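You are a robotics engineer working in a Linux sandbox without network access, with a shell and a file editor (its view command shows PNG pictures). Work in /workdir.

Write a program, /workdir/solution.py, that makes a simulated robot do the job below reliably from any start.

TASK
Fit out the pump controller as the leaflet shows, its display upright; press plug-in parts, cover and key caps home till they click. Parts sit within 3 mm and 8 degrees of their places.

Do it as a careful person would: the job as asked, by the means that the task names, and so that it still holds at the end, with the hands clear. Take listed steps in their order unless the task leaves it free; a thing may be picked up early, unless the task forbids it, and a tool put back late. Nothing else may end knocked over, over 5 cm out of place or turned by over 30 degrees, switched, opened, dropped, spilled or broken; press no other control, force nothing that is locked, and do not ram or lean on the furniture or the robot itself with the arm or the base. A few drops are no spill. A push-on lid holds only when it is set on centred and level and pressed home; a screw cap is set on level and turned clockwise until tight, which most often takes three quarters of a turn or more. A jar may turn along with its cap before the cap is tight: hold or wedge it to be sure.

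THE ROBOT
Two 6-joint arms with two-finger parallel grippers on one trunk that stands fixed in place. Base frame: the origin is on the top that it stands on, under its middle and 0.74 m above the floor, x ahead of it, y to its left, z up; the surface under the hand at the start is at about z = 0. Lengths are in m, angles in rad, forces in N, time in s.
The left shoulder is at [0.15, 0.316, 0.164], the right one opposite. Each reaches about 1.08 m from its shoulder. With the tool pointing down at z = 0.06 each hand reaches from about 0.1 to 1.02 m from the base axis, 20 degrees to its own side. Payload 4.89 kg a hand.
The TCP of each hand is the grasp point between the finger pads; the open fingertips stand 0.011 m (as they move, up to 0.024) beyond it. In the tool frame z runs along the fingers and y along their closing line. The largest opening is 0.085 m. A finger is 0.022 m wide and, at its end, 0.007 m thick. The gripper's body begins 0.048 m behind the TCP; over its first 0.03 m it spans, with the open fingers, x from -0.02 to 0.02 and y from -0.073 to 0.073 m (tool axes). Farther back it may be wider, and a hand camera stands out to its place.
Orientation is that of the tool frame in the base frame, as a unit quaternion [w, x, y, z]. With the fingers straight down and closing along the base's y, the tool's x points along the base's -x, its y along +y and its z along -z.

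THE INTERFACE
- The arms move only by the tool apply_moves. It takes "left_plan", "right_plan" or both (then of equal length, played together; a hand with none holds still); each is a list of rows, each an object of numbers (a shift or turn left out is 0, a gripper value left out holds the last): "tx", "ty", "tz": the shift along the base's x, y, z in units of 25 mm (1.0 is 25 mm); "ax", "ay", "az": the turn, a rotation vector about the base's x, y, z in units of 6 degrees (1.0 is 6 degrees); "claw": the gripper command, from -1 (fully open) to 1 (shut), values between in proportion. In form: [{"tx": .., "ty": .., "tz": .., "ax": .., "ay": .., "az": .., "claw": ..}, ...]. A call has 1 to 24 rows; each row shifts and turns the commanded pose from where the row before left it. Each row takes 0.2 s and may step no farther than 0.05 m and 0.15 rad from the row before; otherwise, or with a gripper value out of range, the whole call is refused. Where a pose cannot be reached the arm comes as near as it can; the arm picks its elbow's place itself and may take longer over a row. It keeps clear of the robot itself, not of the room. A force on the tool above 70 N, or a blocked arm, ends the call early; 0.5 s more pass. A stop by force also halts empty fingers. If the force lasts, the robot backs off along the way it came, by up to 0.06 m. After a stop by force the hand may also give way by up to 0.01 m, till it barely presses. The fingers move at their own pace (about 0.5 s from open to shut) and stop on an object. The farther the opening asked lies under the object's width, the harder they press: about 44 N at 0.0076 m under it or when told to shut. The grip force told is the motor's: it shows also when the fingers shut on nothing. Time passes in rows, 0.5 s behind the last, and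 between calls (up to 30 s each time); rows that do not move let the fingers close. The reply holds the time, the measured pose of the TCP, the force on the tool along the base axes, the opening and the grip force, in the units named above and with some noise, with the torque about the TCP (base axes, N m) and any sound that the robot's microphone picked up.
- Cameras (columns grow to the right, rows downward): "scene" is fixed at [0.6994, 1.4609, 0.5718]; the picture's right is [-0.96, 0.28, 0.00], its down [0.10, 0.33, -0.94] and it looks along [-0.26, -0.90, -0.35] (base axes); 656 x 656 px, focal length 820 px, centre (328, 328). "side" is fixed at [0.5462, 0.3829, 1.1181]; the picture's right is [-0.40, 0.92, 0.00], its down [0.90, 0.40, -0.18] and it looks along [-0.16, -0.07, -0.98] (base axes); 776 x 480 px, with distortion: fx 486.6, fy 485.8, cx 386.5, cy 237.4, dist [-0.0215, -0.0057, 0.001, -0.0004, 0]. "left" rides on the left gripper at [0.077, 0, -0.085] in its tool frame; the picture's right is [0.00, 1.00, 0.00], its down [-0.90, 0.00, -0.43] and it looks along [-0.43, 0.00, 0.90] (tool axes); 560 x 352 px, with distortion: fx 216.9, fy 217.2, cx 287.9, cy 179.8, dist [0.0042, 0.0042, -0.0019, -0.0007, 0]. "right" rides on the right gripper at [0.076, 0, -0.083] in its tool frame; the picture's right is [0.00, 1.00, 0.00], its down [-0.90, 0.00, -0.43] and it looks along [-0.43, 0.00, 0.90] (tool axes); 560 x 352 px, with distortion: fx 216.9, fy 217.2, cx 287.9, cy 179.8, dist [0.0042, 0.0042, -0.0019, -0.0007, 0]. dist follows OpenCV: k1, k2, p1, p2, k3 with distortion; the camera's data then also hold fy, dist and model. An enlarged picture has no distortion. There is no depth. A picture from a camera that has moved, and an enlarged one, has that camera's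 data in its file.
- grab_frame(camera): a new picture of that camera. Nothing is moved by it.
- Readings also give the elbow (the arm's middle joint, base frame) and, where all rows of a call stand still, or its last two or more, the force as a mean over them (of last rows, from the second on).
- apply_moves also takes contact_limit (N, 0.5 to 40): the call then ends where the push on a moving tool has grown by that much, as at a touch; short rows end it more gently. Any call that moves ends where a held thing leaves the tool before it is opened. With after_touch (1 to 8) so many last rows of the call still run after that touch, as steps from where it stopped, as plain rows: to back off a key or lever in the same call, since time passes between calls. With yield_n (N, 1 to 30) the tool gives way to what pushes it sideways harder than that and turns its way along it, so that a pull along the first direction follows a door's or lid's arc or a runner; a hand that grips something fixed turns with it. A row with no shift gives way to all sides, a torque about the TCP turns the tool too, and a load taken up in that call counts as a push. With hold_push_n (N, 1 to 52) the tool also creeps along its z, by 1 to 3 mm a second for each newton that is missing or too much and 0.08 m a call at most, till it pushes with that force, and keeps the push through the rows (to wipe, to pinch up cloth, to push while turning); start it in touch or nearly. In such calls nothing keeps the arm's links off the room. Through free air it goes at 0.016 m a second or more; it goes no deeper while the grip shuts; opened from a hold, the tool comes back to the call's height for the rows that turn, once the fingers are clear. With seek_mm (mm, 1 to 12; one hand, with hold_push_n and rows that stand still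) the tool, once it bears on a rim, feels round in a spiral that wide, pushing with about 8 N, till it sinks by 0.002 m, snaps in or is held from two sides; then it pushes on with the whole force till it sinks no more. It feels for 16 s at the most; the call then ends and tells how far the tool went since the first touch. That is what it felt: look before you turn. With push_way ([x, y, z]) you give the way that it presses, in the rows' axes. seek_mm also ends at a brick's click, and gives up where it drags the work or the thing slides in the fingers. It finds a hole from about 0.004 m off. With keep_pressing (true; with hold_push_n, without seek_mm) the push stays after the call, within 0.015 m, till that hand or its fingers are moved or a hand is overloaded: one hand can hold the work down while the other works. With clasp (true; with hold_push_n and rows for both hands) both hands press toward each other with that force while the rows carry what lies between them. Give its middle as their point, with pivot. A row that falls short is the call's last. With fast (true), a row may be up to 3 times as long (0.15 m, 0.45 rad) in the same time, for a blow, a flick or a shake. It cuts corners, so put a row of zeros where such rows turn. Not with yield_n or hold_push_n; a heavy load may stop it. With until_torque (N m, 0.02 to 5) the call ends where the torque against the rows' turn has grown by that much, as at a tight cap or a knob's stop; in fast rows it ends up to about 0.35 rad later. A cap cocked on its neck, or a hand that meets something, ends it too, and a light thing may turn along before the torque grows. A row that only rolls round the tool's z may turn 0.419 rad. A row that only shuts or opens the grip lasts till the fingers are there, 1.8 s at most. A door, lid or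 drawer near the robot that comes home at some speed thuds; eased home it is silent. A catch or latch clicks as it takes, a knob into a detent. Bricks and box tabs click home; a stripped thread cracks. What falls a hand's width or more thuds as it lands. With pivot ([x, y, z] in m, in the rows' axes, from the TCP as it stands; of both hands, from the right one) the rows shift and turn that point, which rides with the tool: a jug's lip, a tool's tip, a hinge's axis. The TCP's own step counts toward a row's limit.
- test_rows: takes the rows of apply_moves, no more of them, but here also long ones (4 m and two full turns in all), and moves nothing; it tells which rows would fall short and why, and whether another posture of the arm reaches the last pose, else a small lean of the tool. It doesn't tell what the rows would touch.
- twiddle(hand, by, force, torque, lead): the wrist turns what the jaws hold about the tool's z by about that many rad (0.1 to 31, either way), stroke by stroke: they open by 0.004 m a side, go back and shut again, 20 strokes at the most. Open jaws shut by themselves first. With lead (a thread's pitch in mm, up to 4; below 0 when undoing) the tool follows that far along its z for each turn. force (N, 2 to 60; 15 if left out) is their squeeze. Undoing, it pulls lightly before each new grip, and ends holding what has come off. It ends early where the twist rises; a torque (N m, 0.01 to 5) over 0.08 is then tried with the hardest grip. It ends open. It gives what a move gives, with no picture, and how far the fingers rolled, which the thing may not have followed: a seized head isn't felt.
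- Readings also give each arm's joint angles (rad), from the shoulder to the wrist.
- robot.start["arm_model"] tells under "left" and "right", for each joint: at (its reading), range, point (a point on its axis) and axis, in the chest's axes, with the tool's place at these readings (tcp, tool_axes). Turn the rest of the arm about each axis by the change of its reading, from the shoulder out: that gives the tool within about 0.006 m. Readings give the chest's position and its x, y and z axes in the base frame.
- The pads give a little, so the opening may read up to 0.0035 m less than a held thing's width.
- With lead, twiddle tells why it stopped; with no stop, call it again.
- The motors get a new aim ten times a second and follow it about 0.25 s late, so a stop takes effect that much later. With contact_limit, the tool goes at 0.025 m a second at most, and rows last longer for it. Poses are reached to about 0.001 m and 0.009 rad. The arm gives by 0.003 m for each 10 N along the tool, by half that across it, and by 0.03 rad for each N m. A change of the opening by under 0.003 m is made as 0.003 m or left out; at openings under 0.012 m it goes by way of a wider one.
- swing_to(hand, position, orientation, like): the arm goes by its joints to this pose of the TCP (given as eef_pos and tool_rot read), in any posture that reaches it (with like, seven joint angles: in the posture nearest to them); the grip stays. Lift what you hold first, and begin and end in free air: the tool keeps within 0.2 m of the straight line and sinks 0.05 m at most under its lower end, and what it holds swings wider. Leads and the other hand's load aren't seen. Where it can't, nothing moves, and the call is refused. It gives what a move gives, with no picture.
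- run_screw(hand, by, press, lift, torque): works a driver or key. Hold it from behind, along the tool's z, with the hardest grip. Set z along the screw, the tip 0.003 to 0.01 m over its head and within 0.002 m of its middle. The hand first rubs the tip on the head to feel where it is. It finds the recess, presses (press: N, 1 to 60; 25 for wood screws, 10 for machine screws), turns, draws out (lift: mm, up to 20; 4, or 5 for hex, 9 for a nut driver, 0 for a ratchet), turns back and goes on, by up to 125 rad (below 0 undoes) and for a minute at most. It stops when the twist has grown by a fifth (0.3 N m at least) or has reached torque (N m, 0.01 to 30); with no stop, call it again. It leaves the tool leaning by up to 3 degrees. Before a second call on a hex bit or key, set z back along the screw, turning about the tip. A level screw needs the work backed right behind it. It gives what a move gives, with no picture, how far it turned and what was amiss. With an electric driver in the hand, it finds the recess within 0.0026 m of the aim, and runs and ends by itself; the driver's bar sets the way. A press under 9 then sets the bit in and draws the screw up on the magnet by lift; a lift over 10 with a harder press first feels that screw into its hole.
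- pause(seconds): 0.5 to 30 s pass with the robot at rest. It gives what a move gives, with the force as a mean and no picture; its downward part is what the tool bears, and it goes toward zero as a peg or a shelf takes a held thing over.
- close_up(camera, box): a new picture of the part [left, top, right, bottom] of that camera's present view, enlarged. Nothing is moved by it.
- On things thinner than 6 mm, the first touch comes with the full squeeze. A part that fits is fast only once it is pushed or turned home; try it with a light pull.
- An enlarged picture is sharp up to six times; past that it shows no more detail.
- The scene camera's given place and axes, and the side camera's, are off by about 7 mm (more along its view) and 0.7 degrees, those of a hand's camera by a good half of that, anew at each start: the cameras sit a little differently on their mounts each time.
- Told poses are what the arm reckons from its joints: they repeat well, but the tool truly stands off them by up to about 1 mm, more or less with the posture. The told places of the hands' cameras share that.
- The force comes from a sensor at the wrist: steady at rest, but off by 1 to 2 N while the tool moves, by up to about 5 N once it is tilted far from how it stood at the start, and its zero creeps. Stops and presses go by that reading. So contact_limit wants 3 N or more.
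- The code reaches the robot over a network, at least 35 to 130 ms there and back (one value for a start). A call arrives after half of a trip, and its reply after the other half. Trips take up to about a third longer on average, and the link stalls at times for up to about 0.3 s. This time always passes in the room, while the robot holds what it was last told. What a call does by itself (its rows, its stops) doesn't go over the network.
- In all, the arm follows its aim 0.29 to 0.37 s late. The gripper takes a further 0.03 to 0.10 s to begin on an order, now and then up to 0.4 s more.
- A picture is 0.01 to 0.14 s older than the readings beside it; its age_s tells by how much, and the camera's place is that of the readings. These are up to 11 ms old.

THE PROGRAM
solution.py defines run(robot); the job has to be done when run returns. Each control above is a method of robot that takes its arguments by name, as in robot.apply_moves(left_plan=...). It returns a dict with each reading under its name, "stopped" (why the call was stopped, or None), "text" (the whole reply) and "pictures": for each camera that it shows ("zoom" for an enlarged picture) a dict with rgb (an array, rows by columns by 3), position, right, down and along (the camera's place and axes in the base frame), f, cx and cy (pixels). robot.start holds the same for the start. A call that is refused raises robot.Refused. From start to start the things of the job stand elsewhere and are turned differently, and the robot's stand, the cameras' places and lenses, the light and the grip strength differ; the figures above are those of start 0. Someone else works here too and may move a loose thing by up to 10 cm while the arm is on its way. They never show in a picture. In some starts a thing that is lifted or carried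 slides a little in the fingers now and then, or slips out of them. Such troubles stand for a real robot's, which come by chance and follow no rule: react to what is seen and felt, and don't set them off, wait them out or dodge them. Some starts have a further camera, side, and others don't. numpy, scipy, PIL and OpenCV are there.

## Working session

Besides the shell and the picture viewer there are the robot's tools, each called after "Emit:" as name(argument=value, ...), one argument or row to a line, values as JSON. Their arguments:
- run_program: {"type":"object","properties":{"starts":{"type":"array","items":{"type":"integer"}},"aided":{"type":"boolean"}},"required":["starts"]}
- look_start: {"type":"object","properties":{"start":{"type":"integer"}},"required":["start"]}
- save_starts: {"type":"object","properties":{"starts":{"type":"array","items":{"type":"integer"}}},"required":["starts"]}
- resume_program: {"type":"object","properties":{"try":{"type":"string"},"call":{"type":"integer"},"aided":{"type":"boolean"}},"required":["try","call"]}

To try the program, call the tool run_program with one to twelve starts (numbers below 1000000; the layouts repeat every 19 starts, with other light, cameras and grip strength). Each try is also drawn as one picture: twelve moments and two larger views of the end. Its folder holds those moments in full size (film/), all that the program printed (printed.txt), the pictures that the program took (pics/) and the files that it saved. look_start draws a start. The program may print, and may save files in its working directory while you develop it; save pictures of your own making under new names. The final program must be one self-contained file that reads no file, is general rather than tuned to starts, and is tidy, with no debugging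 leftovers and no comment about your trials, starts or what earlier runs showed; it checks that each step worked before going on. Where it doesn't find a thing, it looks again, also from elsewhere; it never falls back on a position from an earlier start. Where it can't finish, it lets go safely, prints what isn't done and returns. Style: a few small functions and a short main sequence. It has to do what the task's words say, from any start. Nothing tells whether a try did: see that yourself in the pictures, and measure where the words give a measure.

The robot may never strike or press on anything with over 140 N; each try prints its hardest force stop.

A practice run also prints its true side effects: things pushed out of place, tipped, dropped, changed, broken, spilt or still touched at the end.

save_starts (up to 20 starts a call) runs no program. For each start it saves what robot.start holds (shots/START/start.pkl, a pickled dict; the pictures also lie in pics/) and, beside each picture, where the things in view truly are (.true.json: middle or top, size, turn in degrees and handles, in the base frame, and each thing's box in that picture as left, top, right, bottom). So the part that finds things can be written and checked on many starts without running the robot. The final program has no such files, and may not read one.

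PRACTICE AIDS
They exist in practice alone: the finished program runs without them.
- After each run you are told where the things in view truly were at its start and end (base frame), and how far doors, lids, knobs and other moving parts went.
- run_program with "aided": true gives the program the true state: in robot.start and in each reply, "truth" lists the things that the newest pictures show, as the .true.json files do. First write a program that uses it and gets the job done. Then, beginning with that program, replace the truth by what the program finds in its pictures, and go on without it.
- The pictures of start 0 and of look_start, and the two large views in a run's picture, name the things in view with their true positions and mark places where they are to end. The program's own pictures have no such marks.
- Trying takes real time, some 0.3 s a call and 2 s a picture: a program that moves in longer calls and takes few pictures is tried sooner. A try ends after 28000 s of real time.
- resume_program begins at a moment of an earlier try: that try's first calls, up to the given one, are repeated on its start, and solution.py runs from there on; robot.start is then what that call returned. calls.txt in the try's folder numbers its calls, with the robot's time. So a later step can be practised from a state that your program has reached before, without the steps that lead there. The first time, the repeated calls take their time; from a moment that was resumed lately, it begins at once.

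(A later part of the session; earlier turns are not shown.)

```bash
cd /workdir && wc -l src/*.py && ls
```

```text
  180 src/a_geometry.py
  168 src/b_things.py
  231 src/c_vision.py
  203 src/d_arm.py
  235 src/e_bench.py
  368 src/f_job.py
   26 src/z_data.py
   87 src/z_dev.py
    6 src/z_survey.py
 1504 total
build.py
dev
lst.py
pics
runs
shots
solution.py
src
start0
v
```

```bash
cd /workdir && cat src/a_geometry.py src/b_things.py
```

```text
"""Fit out the pump controller: plug-in parts, cover and key caps, in the leaflet's order.

The hand cameras find every thing by matching a model of its edges. A part that lies on its side is
taken with a leaning hand and stood on its foot, then taken from above and pressed into its seat.
Lengths are in mm, angles in degrees, poses are 4 x 4 matrices in the robot's base frame.
"""
from collections import namedtuple
from contextlib import suppress
from functools import cache, partial
from itertools import islice, pairwise, product
from operator import itemgetter

import cv2
import numpy as np
from numpy.linalg import inv, norm
from scipy.linalg import block_diag
from scipy.optimize import least_squares
from scipy.spatial.distance import cdist
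from scipy.spatial.transform import Rotation

# ---------------------------------------------------------------- geometry

X, Y, Z = np.eye(3)


def unit(vectors):
    return vectors / np.maximum(norm(vectors, axis=-1, keepdims=True), 1e-9)


def frame(origin=(0, 0, 0), axes=np.eye(3)):
    pose = np.eye(4)
    pose[:3, :3], pose[:3, 3] = axes, origin
    return pose


def shift(x=0, y=0, z=0):
    return frame((x, y, z))


def turn(axis, degrees=1):
    return frame(axes=Rotation.from_rotvec(np.radians(degrees) * np.asarray(axis)).as_matrix())


def place(pose, points):
    return points @ pose[:3, :3].T + pose[:3, 3]


def step_between(a, b):
    """The shift and the rotation vector that lead from pose a to pose b."""
    return b[:3, 3] - a[:3, 3], Rotation.from_matrix(b[:3, :3] @ a[:3, :3].T).as_rotvec(degrees=True)


def stepped(pose, move, spin):
    return frame(pose[:3, 3] + move, turn(spin)[:3, :3] @ pose[:3, :3])


def is_near(a, b, millimetres, degrees):
    move, spin = step_between(a, b)
    return norm(move) < millimetres and norm(spin) < degrees


def heading_of(pose):
    return np.degrees(np.arctan2(pose[1, 0], pose[0, 0]))


def levelled(pose):
    """The pose upright on the bench, with its place and heading kept."""
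    return shift(*pose[:2, 3]) @ turn(Z, heading_of(pose))


def line(a, b, millimetres=40, degrees=7):
    """Poses along the straight way from a to b, without a."""
    move, spin = step_between(a, b)
    count = int(max(norm(move) / millimetres, norm(spin) / degrees)) + 1
    return [stepped(a, move * k / count, spin * k / count) for k in range(1, count + 1)]


def ring(centre, radius, count):
    return [centre + radius * turn(Z, 360 * k / count)[:3, 0] for k in range(count)]


def block(x, y, width, depth, bottom, top, is_round=False):
    return [x, y, (bottom + top) / 2, width / 2, depth / 2, (top - bottom) / 2, is_round]


def rod(x, y, diameter, bottom, top):
    return block(x, y, diameter, diameter, bottom, top, True)


def drum(diameter, length, chamfer=1.2):
    return [rod(0, 0, diameter, chamfer, length - chamfer), rod(0, 0, diameter - 2 * chamfer, 0, length)]


def segment(a, b, pitch):
    """Samples of a straight edge, each a point and a direction."""
    count = max(2, round(norm(b - a) / pitch))
    share = (np.arange(count)[:, None] + 0.8) / (count + 0.6)
    return np.hstack([a + (b - a) * share, np.tile(unit(b - a), (count, 1))])


def outline(centre, a, b, pitch):
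    """Samples of the rectangle whose half sides are the vectors a and b."""
    corners = np.array([a + b, b - a, -a - b, a - b]) + centre
    return np.vstack([segment(corners[k - 1], corners[k], pitch) for k in range(4)])


def rectangle(x, y, width, depth, z, pitch=4):
    return outline((x, y, z), X * width / 2, Y * depth / 2, pitch)


def circle(x, y, diameter, z, pitch=3):
    angles = np.linspace(0, 2 * np.pi, max(8, round(np.pi * diameter / pitch)), endpoint=False)[:, None]
    outward = X * np.cos(angles) + Y * np.sin(angles)
    return np.hstack([outward * diameter / 2 + (x, y, z), np.cross(Z, outward)])


def rims(solid, pitch):
    """Samples of all the edges of a block or rod."""
    x, y, z, a, b, c, is_round = solid
    if is_round:
        return np.vstack([circle(x, y, 2 * a, z + side * c, pitch) for side in (-1, 1)])
    corners = [np.array([x + i * a, y + j * b, z]) for i, j in product((-1, 1), repeat=2)]
    return np.vstack([rectangle(x, y, 2 * a, 2 * b, z + side * c, pitch) for side in (-1, 1)]
                     + [segment(corner - c * Z, corner + c * Z, pitch) for corner in corners])


def beyond_box(offset, half):
    return norm(np.maximum(offset - half, 0), axis=-1) + np.minimum((offset - half).max(-1), 0)


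class Shape:
    """Upright blocks and rods, and the edges by which a camera knows them."""

    def __init__(self, solids, edges=(), pitch=None):
        table = np.array(solids, float)
        self.centres, self.halves, self.is_round = table[:, :3], table[:, 3:6], table[:, 6] > 0
        self.low, self.high = (self.centres - self.halves).min(0), (self.centres + self.halves).max(0)
        self.middle, self.size, self.pitch = (self.low + self.high) / 2, self.high - self.low, pitch
        self.edges = np.vstack([np.empty((0, 6)), *edges, *(rims(solid, pitch) for solid in table if pitch)])

    def distance(self, points):
        """How far the points lie outside the shape; negative inside."""
        found = beyond_box(np.abs(points - self.middle), self.size / 2)
        near = found < 30
        offset = np.abs(points[near][:, None] - self.centres)
        offset[..., 0] = np.where(self.is_round, np.hypot(offset[..., 0], offset[..., 1]), offset[..., 0])
        offset[..., 1] *= ~self.is_round
        found[near] = beyond_box(offset, self.halves).min(-1)
        return found

    def hides(self, points, eye, margin=-0.15):
        """Whether the shape lies between each point and the eye."""
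        start, way, halves = points[:, None] - self.centres, (eye - points)[:, None] + 1e-9, self.halves + margin
        near, far = np.sort([(-halves - start) / way, (halves - start) / way], axis=0)
        a, b = (way[..., :2] ** 2).sum(-1), (start[..., :2] * way[..., :2]).sum(-1)
        root = np.sqrt(np.maximum(b * b - a * ((start[..., :2] ** 2).sum(-1) - halves[:, 0] ** 2), 0))
        enter = np.maximum(near.max(-1), np.where(self.is_round, (-b - root) / a, 0))
        leave = np.minimum(far.min(-1), np.where(self.is_round, (-b + root) / a, 1))
        return (np.maximum(enter, 0) < np.minimum(leave, 1)).any(1)

    def edges_from(self, eye):
        """The edge samples that show from the eye, the flanks of the rods included."""
        found = [self.edges]
        for centre, half in zip(self.centres[self.is_round], self.halves[self.is_round]) if self.pitch else ():
            across = unit(np.cross(Z, eye - centre)) * half[0]
            found += [segment(flank - half[2] * Z, flank + half[2] * Z, self.pitch)
                      for flank in (centre - across, centre + across)]
        found = np.vstack(found)
        return found[~self.hides(found[:, :3], eye)]

    def skin(self, spacing):
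        """Points spread over the surface of each solid."""
        found = []
        for centre, half, is_round in zip(self.centres, self.halves, self.is_round):
            cube = np.array(list(product(*(np.linspace(-1, 1, int(2 * size / spacing) + 2) for size in half))))
            cube = cube[np.abs(cube).max(1) == 1]
            if is_round:
                cube[:, :2] /= np.maximum(norm(cube[:, :2], axis=1, keepdims=True), 1)
            found.append(centre + half * cube)
        return np.vstack(found)


# ---------------------------------------------------------------- the things of the job

STUB = 9  # length of the end that goes into a socket
BOARD = 21  # height of a seated foot over the bench
KEYS = {"black": 75, "white": 57, "yellow": 39, "red": 21}  # x of the key stems
KEY_ROW = -34
TINTS = {"mat": (-0.19, 0.09), "grey": (-0.04, 0.02), "red": (0.6, 0), "orange": (0.5, -0.5), "yellow": (0.08, -0.7),
         "green": (-0.55, -0.35), "blue": (-0.42, 0.5), "purple": (0.2, 0.45)}  # log of red and blue over green


class Thing:
    """Anything on the bench. Its frame stands in the middle of its foot, z up; pose is None until it is seen."""

    def __init__(self, name, shape, colours=(), pose=None):
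        self.name, self.shape, self.colours, self.pose = name, shape, colours, pose
        self.rests, self.seat, self.sign = [np.eye(4)], np.eye(4), None
        self.span = 1.8 * shape.size.max() + 30  # height of a picture that shows it well
        self.headings = np.arange(0, 360, 5 if self.span > 200 else 7.5)  # those at which it is looked for

    def distance(self, points):
        return self.shape.distance(place(inv(self.pose), points))

    def centre(self):
        return place(self.pose, self.shape.middle)


class Part(Thing):
    """A thing to be fitted.

    seat: its pose in the housing. hold: how far over its foot the fingertips reach when it is pressed in.
    jaw: its width there. sign: what tells it from its half-turned twin, as light points and dark points of
    one face, that face's normal, and the half turn. rests: how it may lie, the upright way first.
    turns: the headings from which it can be taken from above. twins: those that leave it the same.
    """

    def __init__(self, name, shape, colours, seat, hold, jaw, sign=None, is_round=False):
        super().__init__(name, shape, colours)
        self.seat, self.hold, self.jaw, self.sign = seat, hold, jaw, sign
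        self.is_round, self.clicks, self.is_fitted = is_round, True, False
        self.rests = [self.resting(up) for up in ((Z, X, -Z) if is_round else (Z, X, -X, Y, -Y, -Z))]
        self.turns = [turn(Z, heading) for heading in range(0, 360, 15 if is_round else 180)]
        self.twins = self.turns if is_round or not sign else self.turns[:1]

    @property
    def lying(self):
        return [rest @ twin for rest in self.rests[1:-1] for twin in self.twins]

    def resting(self, up):
        """Its pose on the bench, over the origin, with that axis of its own upward."""
        side = np.roll(np.abs(up), 1)
        pose = frame(axes=[side, np.cross(up, side), up])
        return shift(*(Z * (self.shape.size @ np.abs(up)) / 2 - place(pose, self.shape.middle))) @ pose

    def nearest_rest(self, pose):
        return max((rest @ twin for rest in self.rests for twin in self.twins), key=lambda rest: rest[2, :3] @ pose[2, :3])


def half_turn(axis, about):
    return frame(about) @ turn(axis, 180) @ frame(-np.asarray(about))


def plug_in(name, colour, size, stub, seat, marks=()):
    """A body on a stub; marks (y, z, width, height) are the label or the wire holes on its broad faces."""
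    thick, wide, long = size
    edges = [outline((side * thick / 2, y, z), Y * w / 2, Z * h / 2, 2) for side in (-1, 1) for y, z, w, h in marks]
    shape = Shape([block(0, 0, *stub, 0, STUB), block(0, 0, thick, wide, STUB, long)], edges, pitch=2)
    return Part(name, shape, [colour], shift(*seat[:2], BOARD) @ turn(Z, seat[2]), 15.5, thick)


def terminal_plug(colour, poles, stub, y):
    holes = [(5.2 * k - 2.6 * (poles - 1), 16.4, 3.3, 5.1) for k in range(poles)]
    return plug_in(f"{colour} plug", colour, (14, 5 * poles + 4, 29), stub, (-68, y, 0), holes)


def capacitor():
    shape = Shape(drum(28, 55), [circle(0, 0, 21.7, 55), circle(0, 0, 28, 40), circle(0, 0, 28, 45.6)], pitch=3)
    sign = (circle(0, 0, 24, 55)[:, :3], circle(0, 0, 10, 55)[:, :3], Z, half_turn(X, shape.middle))
    part = Part("capacitor", shape, ["grey", "black"], shift(z=BOARD), 38, 28, sign, is_round=True)
    part.clicks = False  # it stands loose in its ring
    return part


def display():
    shape = Shape([block(0, 0, 8, 24, 0, STUB), block(0, 0, 30, 50, STUB, 33)],
                  [rectangle(3.35, 0, 17.7, 44, 33, 2)], pitch=3)
    row = np.array([(0, y, 33) for y in (-20, -18, -16, 16, 18, 20)])
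    sign = (row + 6.8 * X, row - 6.8 * X, Z, half_turn(Z, shape.middle))
    return Part("display", shape, ["black"], shift(52, 24, BOARD) @ turn(Z, 90), 19, 30, sign)


def cover():
    marks = [(52, 24, 45, 25), (-54, 0, 51, 33.3), (48, -48, 71.5, 11), (0, 0, 176, 116)]
    edges = [rectangle(*mark, 33) for mark in marks] + [circle(x, KEY_ROW, 13.8, 33) for x in KEYS.values()]
    shape = Shape([block(0, 0, 176, 116, 0, 33), rod(0, 0, 40, 33, 53)], edges + [circle(0, 0, 40, 53)])
    part = Part("cover", shape, ["grey"], shift(z=30), 36, 40, is_round=True)
    part.rests = part.twins = [np.eye(4)]
    return part


def key_cap(colour):
    shape = Shape(drum(12, 26), pitch=2)
    sign = (circle(0, 0, 8.2, 0)[:, :3], circle(0, 0, 1.5, 0)[:, :3], -Z, half_turn(X, shape.middle))
    seat = shift(KEYS[colour], KEY_ROW, 45)
    return Part(f"{colour} key cap", shape, [colour.replace("white", "grey")], seat, 19.5, 12, sign, is_round=True)


def parts_in_order():
    return [
        terminal_plug("grey", 2, (7, 11), -31),
        terminal_plug("orange", 3, (8, 15), 0),
        terminal_plug("green", 4, (8, 20), 33),
        plug_in("blue relay", "blue", (13, 21, 27), (7, 17), (-35, -31, 0), [(0, 18, 16.4, 8.5)]),
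        plug_in("flow module", "purple", (12, 16, 27), (5, 12), (-35, 0, 0), [(0, 18, 11.4, 8.6)]),
        plug_in("black relay", "black", (14, 29, 33), (9, 24), (-35, 31, 0), [(0, 21.3, 24.6, 14.4)]),
        plug_in("yellow fuse", "yellow", (12, 18, 25), (5, 14), (-2, -39, 90)),
        plug_in("red fuse", "red", (12, 22, 25), (5, 18), (0, 39, 90)),
        capacitor(),
        display(),
        cover(),
        *(key_cap(colour) for colour in KEYS),
    ]


def housing():
    """The housing in its jig; x points away from the cable glands, y toward the leaflet."""
    sockets = [(-68, 33, 13.6, 25.6), (-68, 0, 13.6, 20.6), (-68, -31, 12.6, 16.6), (-35, 31, 14.6, 29.6),
               (-35, 0, 10.6, 17.6), (-35, -31, 12.6, 22.6), (0, 39, 23.6, 10.6), (-2, -39, 19.6, 10.6),
               (52, 24, 29.6, 13.6)]
    solids = [block(0, 0, 206.4, 146.2, 0, 8), block(0, 0, 176, 116, 0, 20), block(0, 0, 200, 30, 0, 16),
              block(0, 0, 30, 140, 0, 16), rod(0, 0, 35, 20, 31.7)]
    for side in (-1, 1):
        solids += [block(side * 85.5, 0, 5, 116, 0, 30), block(0, side * 55.5, 176, 5, 0, 30),
                   block(side * 84.4, 0, 2.7, 111.5, 30, 34), block(0, side * 54.4, 171.5, 2.7, 30, 34),
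                   block(-95.5, side * 29, 15, 16, 8, 26)]
    solids += [block(*socket, 20, 30) for socket in sockets] + [rod(x, KEY_ROW, 4.4, 20, 52) for x in KEYS.values()]
    edges = [rectangle(*socket, 30) for socket in sockets] + [circle(0, 0, 35, 31.7), circle(0, 0, 28.6, 30.7)]
    return Thing("housing", Shape(solids, edges + [rectangle(0, 0, 206.4, 146.2, 8, 8)]), [*TINTS][1:] + ["black"])


def holder(colour, size, pockets):
    edges = [rectangle(0, 0, *size, 14, 6)] + [rectangle(*pocket, 14, 6) for pocket in pockets]
    return Thing(f"{colour} holder", Shape([block(0, 0, *size, 0, 14)], edges), [colour])


def leaflet():
    """Its frame lies in the leaning front board."""
    panels = [(x, z, 49, 42.7) for x in (-150.6, -50.2, 50.2, 150.6) for z in (140, 228)]
    panels += [(-100.4, 52.5, 99, 42.2), (100.4, 52.5, 99, 42.2), (104, 46.5, 53, 34.5), (0, 151.5, 210, 151.5)]
    edges = [outline(x * X + z * Z, a * X, b * Z, 15) for x, z, a, b in panels]
    thing = Thing("leaflet", Shape([block(0, 50, 420, 100, 0, 303)], edges), ["grey"])
    thing.rests = [shift(y=-73) @ turn(X, -29)]
    return thing


def furnishings():
    return [
        leaflet(),
        holder("black", (144, 152), [(-48, 48, 9.3, 21.4), (0, 48, 9.3, 16.4), (48, 48, 8.3, 12.4), (-48, -6, 10.3, 25.4),
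                                     (0, -6, 6.3, 13.4), (48, -6, 8.3, 18.4), (-30, -56, 19.4, 6.6), (30, -56, 15.4, 6.6)]),
        holder("grey", (172, 100), [(-38, 24, 25.6, 9.8), (44, 24, 29.8, 29.8)] + [(x, -26, 14, 14) for x in (-66, -22, 22, 66)]),
    ]


BACK_WALL = Shape([block(0, 500, 3000, 200, -100, 900)])  # in the housing's frame
ARM_BASE = Shape([rod(0, 0, 160, 0, 250)])
MAST = Shape([rod(0, 0, 100, 0, 60), block(0, 0, 140, 60, 60, 105), block(-35, 0, 50, 36, 60, 1000)])
```

```bash
cd /workdir && cat src/c_vision.py
```

```text
# ---------------------------------------------------------------- seeing

RESTING = np.array([8, 8, 0.3, 0.3, 0.3, 8])  # how far a guessed pose may be off: shifts, then turns
LEVEL = np.array([8, 8, 8, 0.7, 0.7, 8])
LOOSE = np.array([8, 8, 4, 6, 6, 8])
HELD = np.array([0.5, 3, 0.3, 8, 1, 1])  # in the camera's axes
MARKED = 0.2  # least log contrast of a sign
score_of = itemgetter(1)


class Sight:
    """What a hand camera takes in from its told pose; blinds are the (shape, pose) pairs that may hide something."""

    def __init__(self, camera, told, lens, blinds):
        self.camera, self.told, self.blinds = camera, told, blinds
        self.focal, self.principal = lens["f"], np.array([lens["cx"], lens["cy"]]) - 0.5
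        self.size = np.array(lens["rgb"].shape[1::-1])

    @property
    def pose(self):
        return self.told @ self.camera.mount

    @property
    def eye(self):
        return self.pose[:3, 3]

    def pixels(self, points):
        local = place(inv(self.pose), points)
        return local[..., :2] * self.focal / np.maximum(local[..., 2:], 1) + self.principal

    def pixel_size(self, point):
        return max(place(inv(self.pose), point)[2], 1) / self.focal

    def at_height(self, points, height):
        """Where the lines of sight through the points have that height."""
        return points + (self.eye - points) * (height - points[:, 2:]) / (self.eye[2] - points[:, 2:])

    def shows(self, points, but=None):
        pixels = self.pixels(points)
        seen = ((pixels > 6) & (pixels < self.size - 7)).all(1)
        for shape, pose in self.blinds:
            if shape is not but:
                seen[seen] = ~shape.hides(place(inv(pose), points[seen]), place(inv(pose), self.eye), 0.3)
        return seen

    def edges(self, shape, pose):
        """Points and directions of the shape's edges that face the camera."""
        edges = shape.edges_from(place(inv(pose), self.eye))
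        return place(pose, edges[:, :3]), edges[:, 3:] @ pose[:3, :3].T

    def box(self, point, span):
        """The part of the view that has the point in its middle and is about span high there."""
        half = np.round(self.size / 2 * np.clip(span / self.pixel_size(point) / self.size[1], 1 / 6, 1))
        middle = np.clip(np.round(self.pixels(point)), half, self.size - half)
        return [int(value) for value in (*(middle - half), *(middle + half))]


class View(Sight):
    """One picture of a hand camera."""

    def __init__(self, camera, picture, blinds):
        super().__init__(camera, camera_pose(picture), picture, blinds)
        self.rgb = cv2.GaussianBlur(picture["rgb"].astype(np.float32), (0, 0), 0.8)
        self.grain = np.median(norm(self.rgb[2:] - self.rgb[:-2], axis=2)) / 2

    def sample(self, image, points):
        """The image's values where the points lie in the picture, 0 outside it."""
        pixels = np.clip(self.pixels(points), -9, 9999).astype(np.float32)
        return cv2.remap(image, pixels.reshape(len(points), -1, 2), None, cv2.INTER_LINEAR).reshape(
            points.shape[:-1] + image.shape[2:])

    def edge_field(self, blur):
        """For each pixel the direction of the edge there, as a doubled angle, weak edges fading out."""
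        smooth = cv2.GaussianBlur(self.rgb, (0, 0), max(blur / 3, 0.5))
        gradient = np.gradient(smooth, axis=0) - 1j * np.gradient(smooth, axis=1)
        doubled = (gradient ** 2).sum(2)
        doubled /= np.abs(doubled) + (self.grain + 12 / max(blur, 2)) ** 2
        return cv2.GaussianBlur(np.dstack([doubled.real, doubled.imag]).astype(np.float32), (0, 0), blur / 2)

    def colour_map(self, colours):
        """1 where the picture has one of the named colours, judged against the mat's."""
        logs = np.log(self.rgb + 20) - np.log(self.camera.mat + 20)
        tint, shade = logs[..., [0, 2]] - logs[..., [1]] + TINTS["mat"], logs.mean(2)
        nearest = np.argmin([norm(tint - known, axis=2) for known in TINTS.values()], axis=0)
        maps = {colour: nearest == k for k, colour in enumerate(TINTS)}
        maps["black"] = maps["grey"] & (shade < -0.45) | maps["mat"] & (shade < -0.75)
        maps["grey"] &= shade > -0.6
        maps["mat"] &= shade > -0.75
        return np.any([maps[colour] for colour in colours], axis=0).astype(np.float32)

    def mat_colour(self):
        """The commonest light blue of the picture."""
        rgb = self.rgb.reshape(-1, 3)
        rgb = rgb[(rgb[:, 1] > 70) & (rgb[:, 2] > 1.03 * rgb[:, 0]) & (rgb[:, 2] < 250)]
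        tint = np.log((rgb[:, [0, 2]] + 20) / (rgb[:, [1]] + 20))
        usual = norm(tint - np.median(tint, axis=0), axis=1)
        return np.median(rgb[usual <= np.median(usual)], axis=0)


def camera_pose(picture):
    axes = Rotation.from_matrix(np.column_stack([picture["right"], picture["down"], picture["along"]]))
    return frame(1000 * np.asarray(picture["position"]), axes.as_matrix())


def match_edges(view, shape, pose, reach):
    """Edge points of the model, the way across each, and how far that way the picture has its edge (or NaN)."""
    points, along = view.edges(shape, pose)
    seen = view.shows(points, but=shape)
    points, along = points[seen], along[seen]
    across = unit(np.cross(points - view.eye, along))
    if not len(points):
        return points, across, np.empty(0)
    step = 0.7 * view.pixel_size(points.mean(0))
    count = max(round(reach / step), 4) + 2
    offsets = np.arange(-count, count + 1) * step
    comb = points[:, None] + offsets[:, None] * across[:, None]
    profile = np.mean([view.sample(view.rgb, comb + k * step * along[:, None]) for k in (-3, 0, 3)], axis=0)
    slope = norm(profile[:, 2:] - profile[:, :-2], axis=2) / 1.4
    before, here, after, offsets = slope[:, :-2], slope[:, 1:-1], slope[:, 2:], offsets[2:-2]
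    is_edge = (here >= before) & (here > after) & (here > 1.5 * view.grain + 0.8)
    merit = is_edge * np.sqrt(here) * np.exp(-(offsets / offsets[-1]) ** 2)
    exact = offsets + step * (before - after) / np.minimum(2 * (before - 2 * here + after), -1e-6)
    return points, across, np.where(is_edge.any(1), exact[np.arange(len(points)), merit.argmax(1)], np.nan)


def fit(views, shape, guess, slack, reach, axes=np.eye(3)):
    """The pose near the guess at which the shape's edges lie best on those of the views."""
    axes = block_diag(axes, axes)
    pose, moved, prior = guess, np.zeros(6), axes / slack ** 2 @ axes.T
    for reach in np.geomspace(reach, max(reach / 6, 0.8), 4):
        pivot, table = place(pose, shape.middle), []
        for view in views:
            points, across, offset = match_edges(view, shape, pose, reach)
            weight = 2 / (0.2 + view.pixel_size(pivot)) ** 2 / (1 + len(points)) ** 0.4 + np.zeros(len(points))
            table.append(np.column_stack([across, np.radians(np.cross(points - pivot, across)), offset, weight]))
        table, step = np.vstack(table), np.zeros(6)
        rows, offsets, weights = np.split(table[np.isfinite(table[:, 6])], [6, 7], axis=1)
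        for spread in np.geomspace(reach / 2, reach / 5, 4):
            weighted = (rows * weights / (1 + ((offsets - rows @ step[:, None]) / spread) ** 2)).T
            step = np.linalg.solve(weighted @ rows + prior, weighted @ offsets[:, 0] - prior @ moved)
        pose, moved = frame(pivot + step[:3]) @ turn(step[3:]) @ frame(-pivot) @ pose, moved + step
    return pose


def agreement(view, shape, pose, least=0.3):
    """The share of the model's visible edges that the picture has; less if under the least share is visible."""
    tolerance = 0.4 + 0.8 * view.pixel_size(place(pose, shape.middle))
    offset = match_edges(view, shape, pose, 2 * tolerance)[2]
    return (np.abs(offset) < tolerance).sum() / max(len(offset), least * len(shape.edges))


def search(view, thing, rest, spot, reach):
    """Rough poses round the spot, the best two among its headings."""
    shape, step = thing.shape, max(reach / 11, 1)
    grid = np.array(list(product(np.arange(-11, 12) * step, repeat=2)))
    grid = grid[norm(grid, axis=1) <= reach] @ [X, Y]
    field = view.edge_field(1.2 * step / view.pixel_size(spot))
    results, stride = [], len(shape.edges) // 200 + 1
    for heading in thing.headings:
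        pose = shift(*spot[:2]) @ turn(Z, heading) @ rest
        points, along = (part[::stride] for part in view.edges(shape, pose))
        doubled = np.exp(2j * np.angle((view.pixels(points + along) - view.pixels(points)) @ [1, 1j]))
        scores = (view.sample(field, grid[:, None] + points) @ [1, 1j] / doubled).real.sum(1)
        scores /= max(len(points), 0.4 * len(shape.edges) / stride)
        results.append((scores.max(), frame(grid[scores.argmax()]) @ pose))
    scores = np.array([score for score, _ in results])
    peaks = scores * (scores >= np.roll(scores, 1)) * (scores >= np.roll(scores, -1))
    return [results[k][1] for k in np.argsort(-peaks)[:2]]


def oriented(views, thing, pose):
    """The pose or its half-turned twin, if the pictures show that the twin has the mark in the right place."""
    if not thing.sign:
        return pose
    *marks, normal, half = thing.sign
    evidence = 0
    for view, (twin, side) in product(views, [(pose, 1), (pose @ half, -1)]):
        points = [place(twin, mark) for mark in marks]
        if unit(view.eye - points[1][0]) @ twin[:3, :3] @ normal > 0.35 and view.shows(points[1], thing.shape).all():
            light, dark = (np.median(view.sample(view.rgb, each).sum(1)) + 15 for each in points)
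            evidence += side * (np.log(light / dark) - MARKED)
    return pose if evidence >= 0 else pose @ half


def colour_share(view, thing, pose):
    """How much of the thing's visible surface has its colours; in the shade, grey looks like the mat."""
    shape = thing.shape
    skin = shape.skin(shape.size.max() / 7)
    skin = skin[~shape.hides(skin, place(inv(pose), view.eye))]
    points = place(pose, shape.middle + 0.85 * (skin - shape.middle))
    return view.sample(view.colour_map(thing.colours + ["mat"] * ("grey" in thing.colours)), points).mean()


def isolation(view, shape, pose):
    """How much of the picture just round the shape is bare mat, known things left aside."""
    points, along = view.edges(shape, pose)
    across = 2.5 * unit(np.cross(points - view.eye, along))
    beside = np.vstack([points + across, points - across])
    beyond = beside + 150 * unit(beside - view.eye)
    is_free = view.shows(beyond, shape) & ~shape.hides(place(inv(pose), beyond), place(inv(pose), view.eye), 1.5)
    return (view.sample(view.colour_map(["mat"]), beside) @ is_free + 3) / (is_free.sum() + 3)


def likeness(view, thing, pose):
    """From 0 to 1, how well the picture shows the thing at that pose."""
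    score = agreement(view, thing.shape, pose)
    if isinstance(thing, Part) and score > 0.5:
        score *= min(isolation(view, thing.shape, pose) + 0.2, 1) * min(colour_share(view, thing, pose) + 0.6, 1)
    return score


def recognise(view, thing, spot, reach, rests, slack):
    """The thing's likeliest pose near the spot, and how alike it is to the picture."""
    poses = [oriented([view], thing, fit([view], thing.shape, guess, slack, max(reach / 6, 2.5)))
             for rest in rests for guess in search(view, thing, rest, spot, reach)]
    return max(((pose, likeness(view, thing, pose)) for pose in poses), key=score_of)


def likely_spots(view, thing):
    """Where the picture has a patch of the thing's colours and size, the likeliest first."""
    span = np.arange(-480, 481, 3.0)
    grid = np.dstack(np.meshgrid(view.eye[0] + span, view.eye[1] + span, 10.0)).reshape(len(span), -1, 3)
    inner, outer = np.sort(thing.shape.size)[1] / 9, np.sort(thing.shape.size)[1] / 3 + 2
    own, mat = (view.sample(view.colour_map(colours), grid) for colours in (thing.colours, ["mat"]))
    patch = cv2.GaussianBlur(own, (0, 0), inner) - cv2.GaussianBlur(own, (0, 0), outer)
    patch *= 0.3 + cv2.GaussianBlur(mat, (0, 0), outer)
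    is_peak = (patch > 0.04) & (patch == cv2.dilate(patch, np.ones((int(3 * inner) + 5,) * 2)))
    spots = grid[is_peak][np.argsort(-patch[is_peak])]
    return view.at_height(spots, np.mean([place(rest, thing.shape.middle)[2] for rest in thing.rests[:2]]))
```

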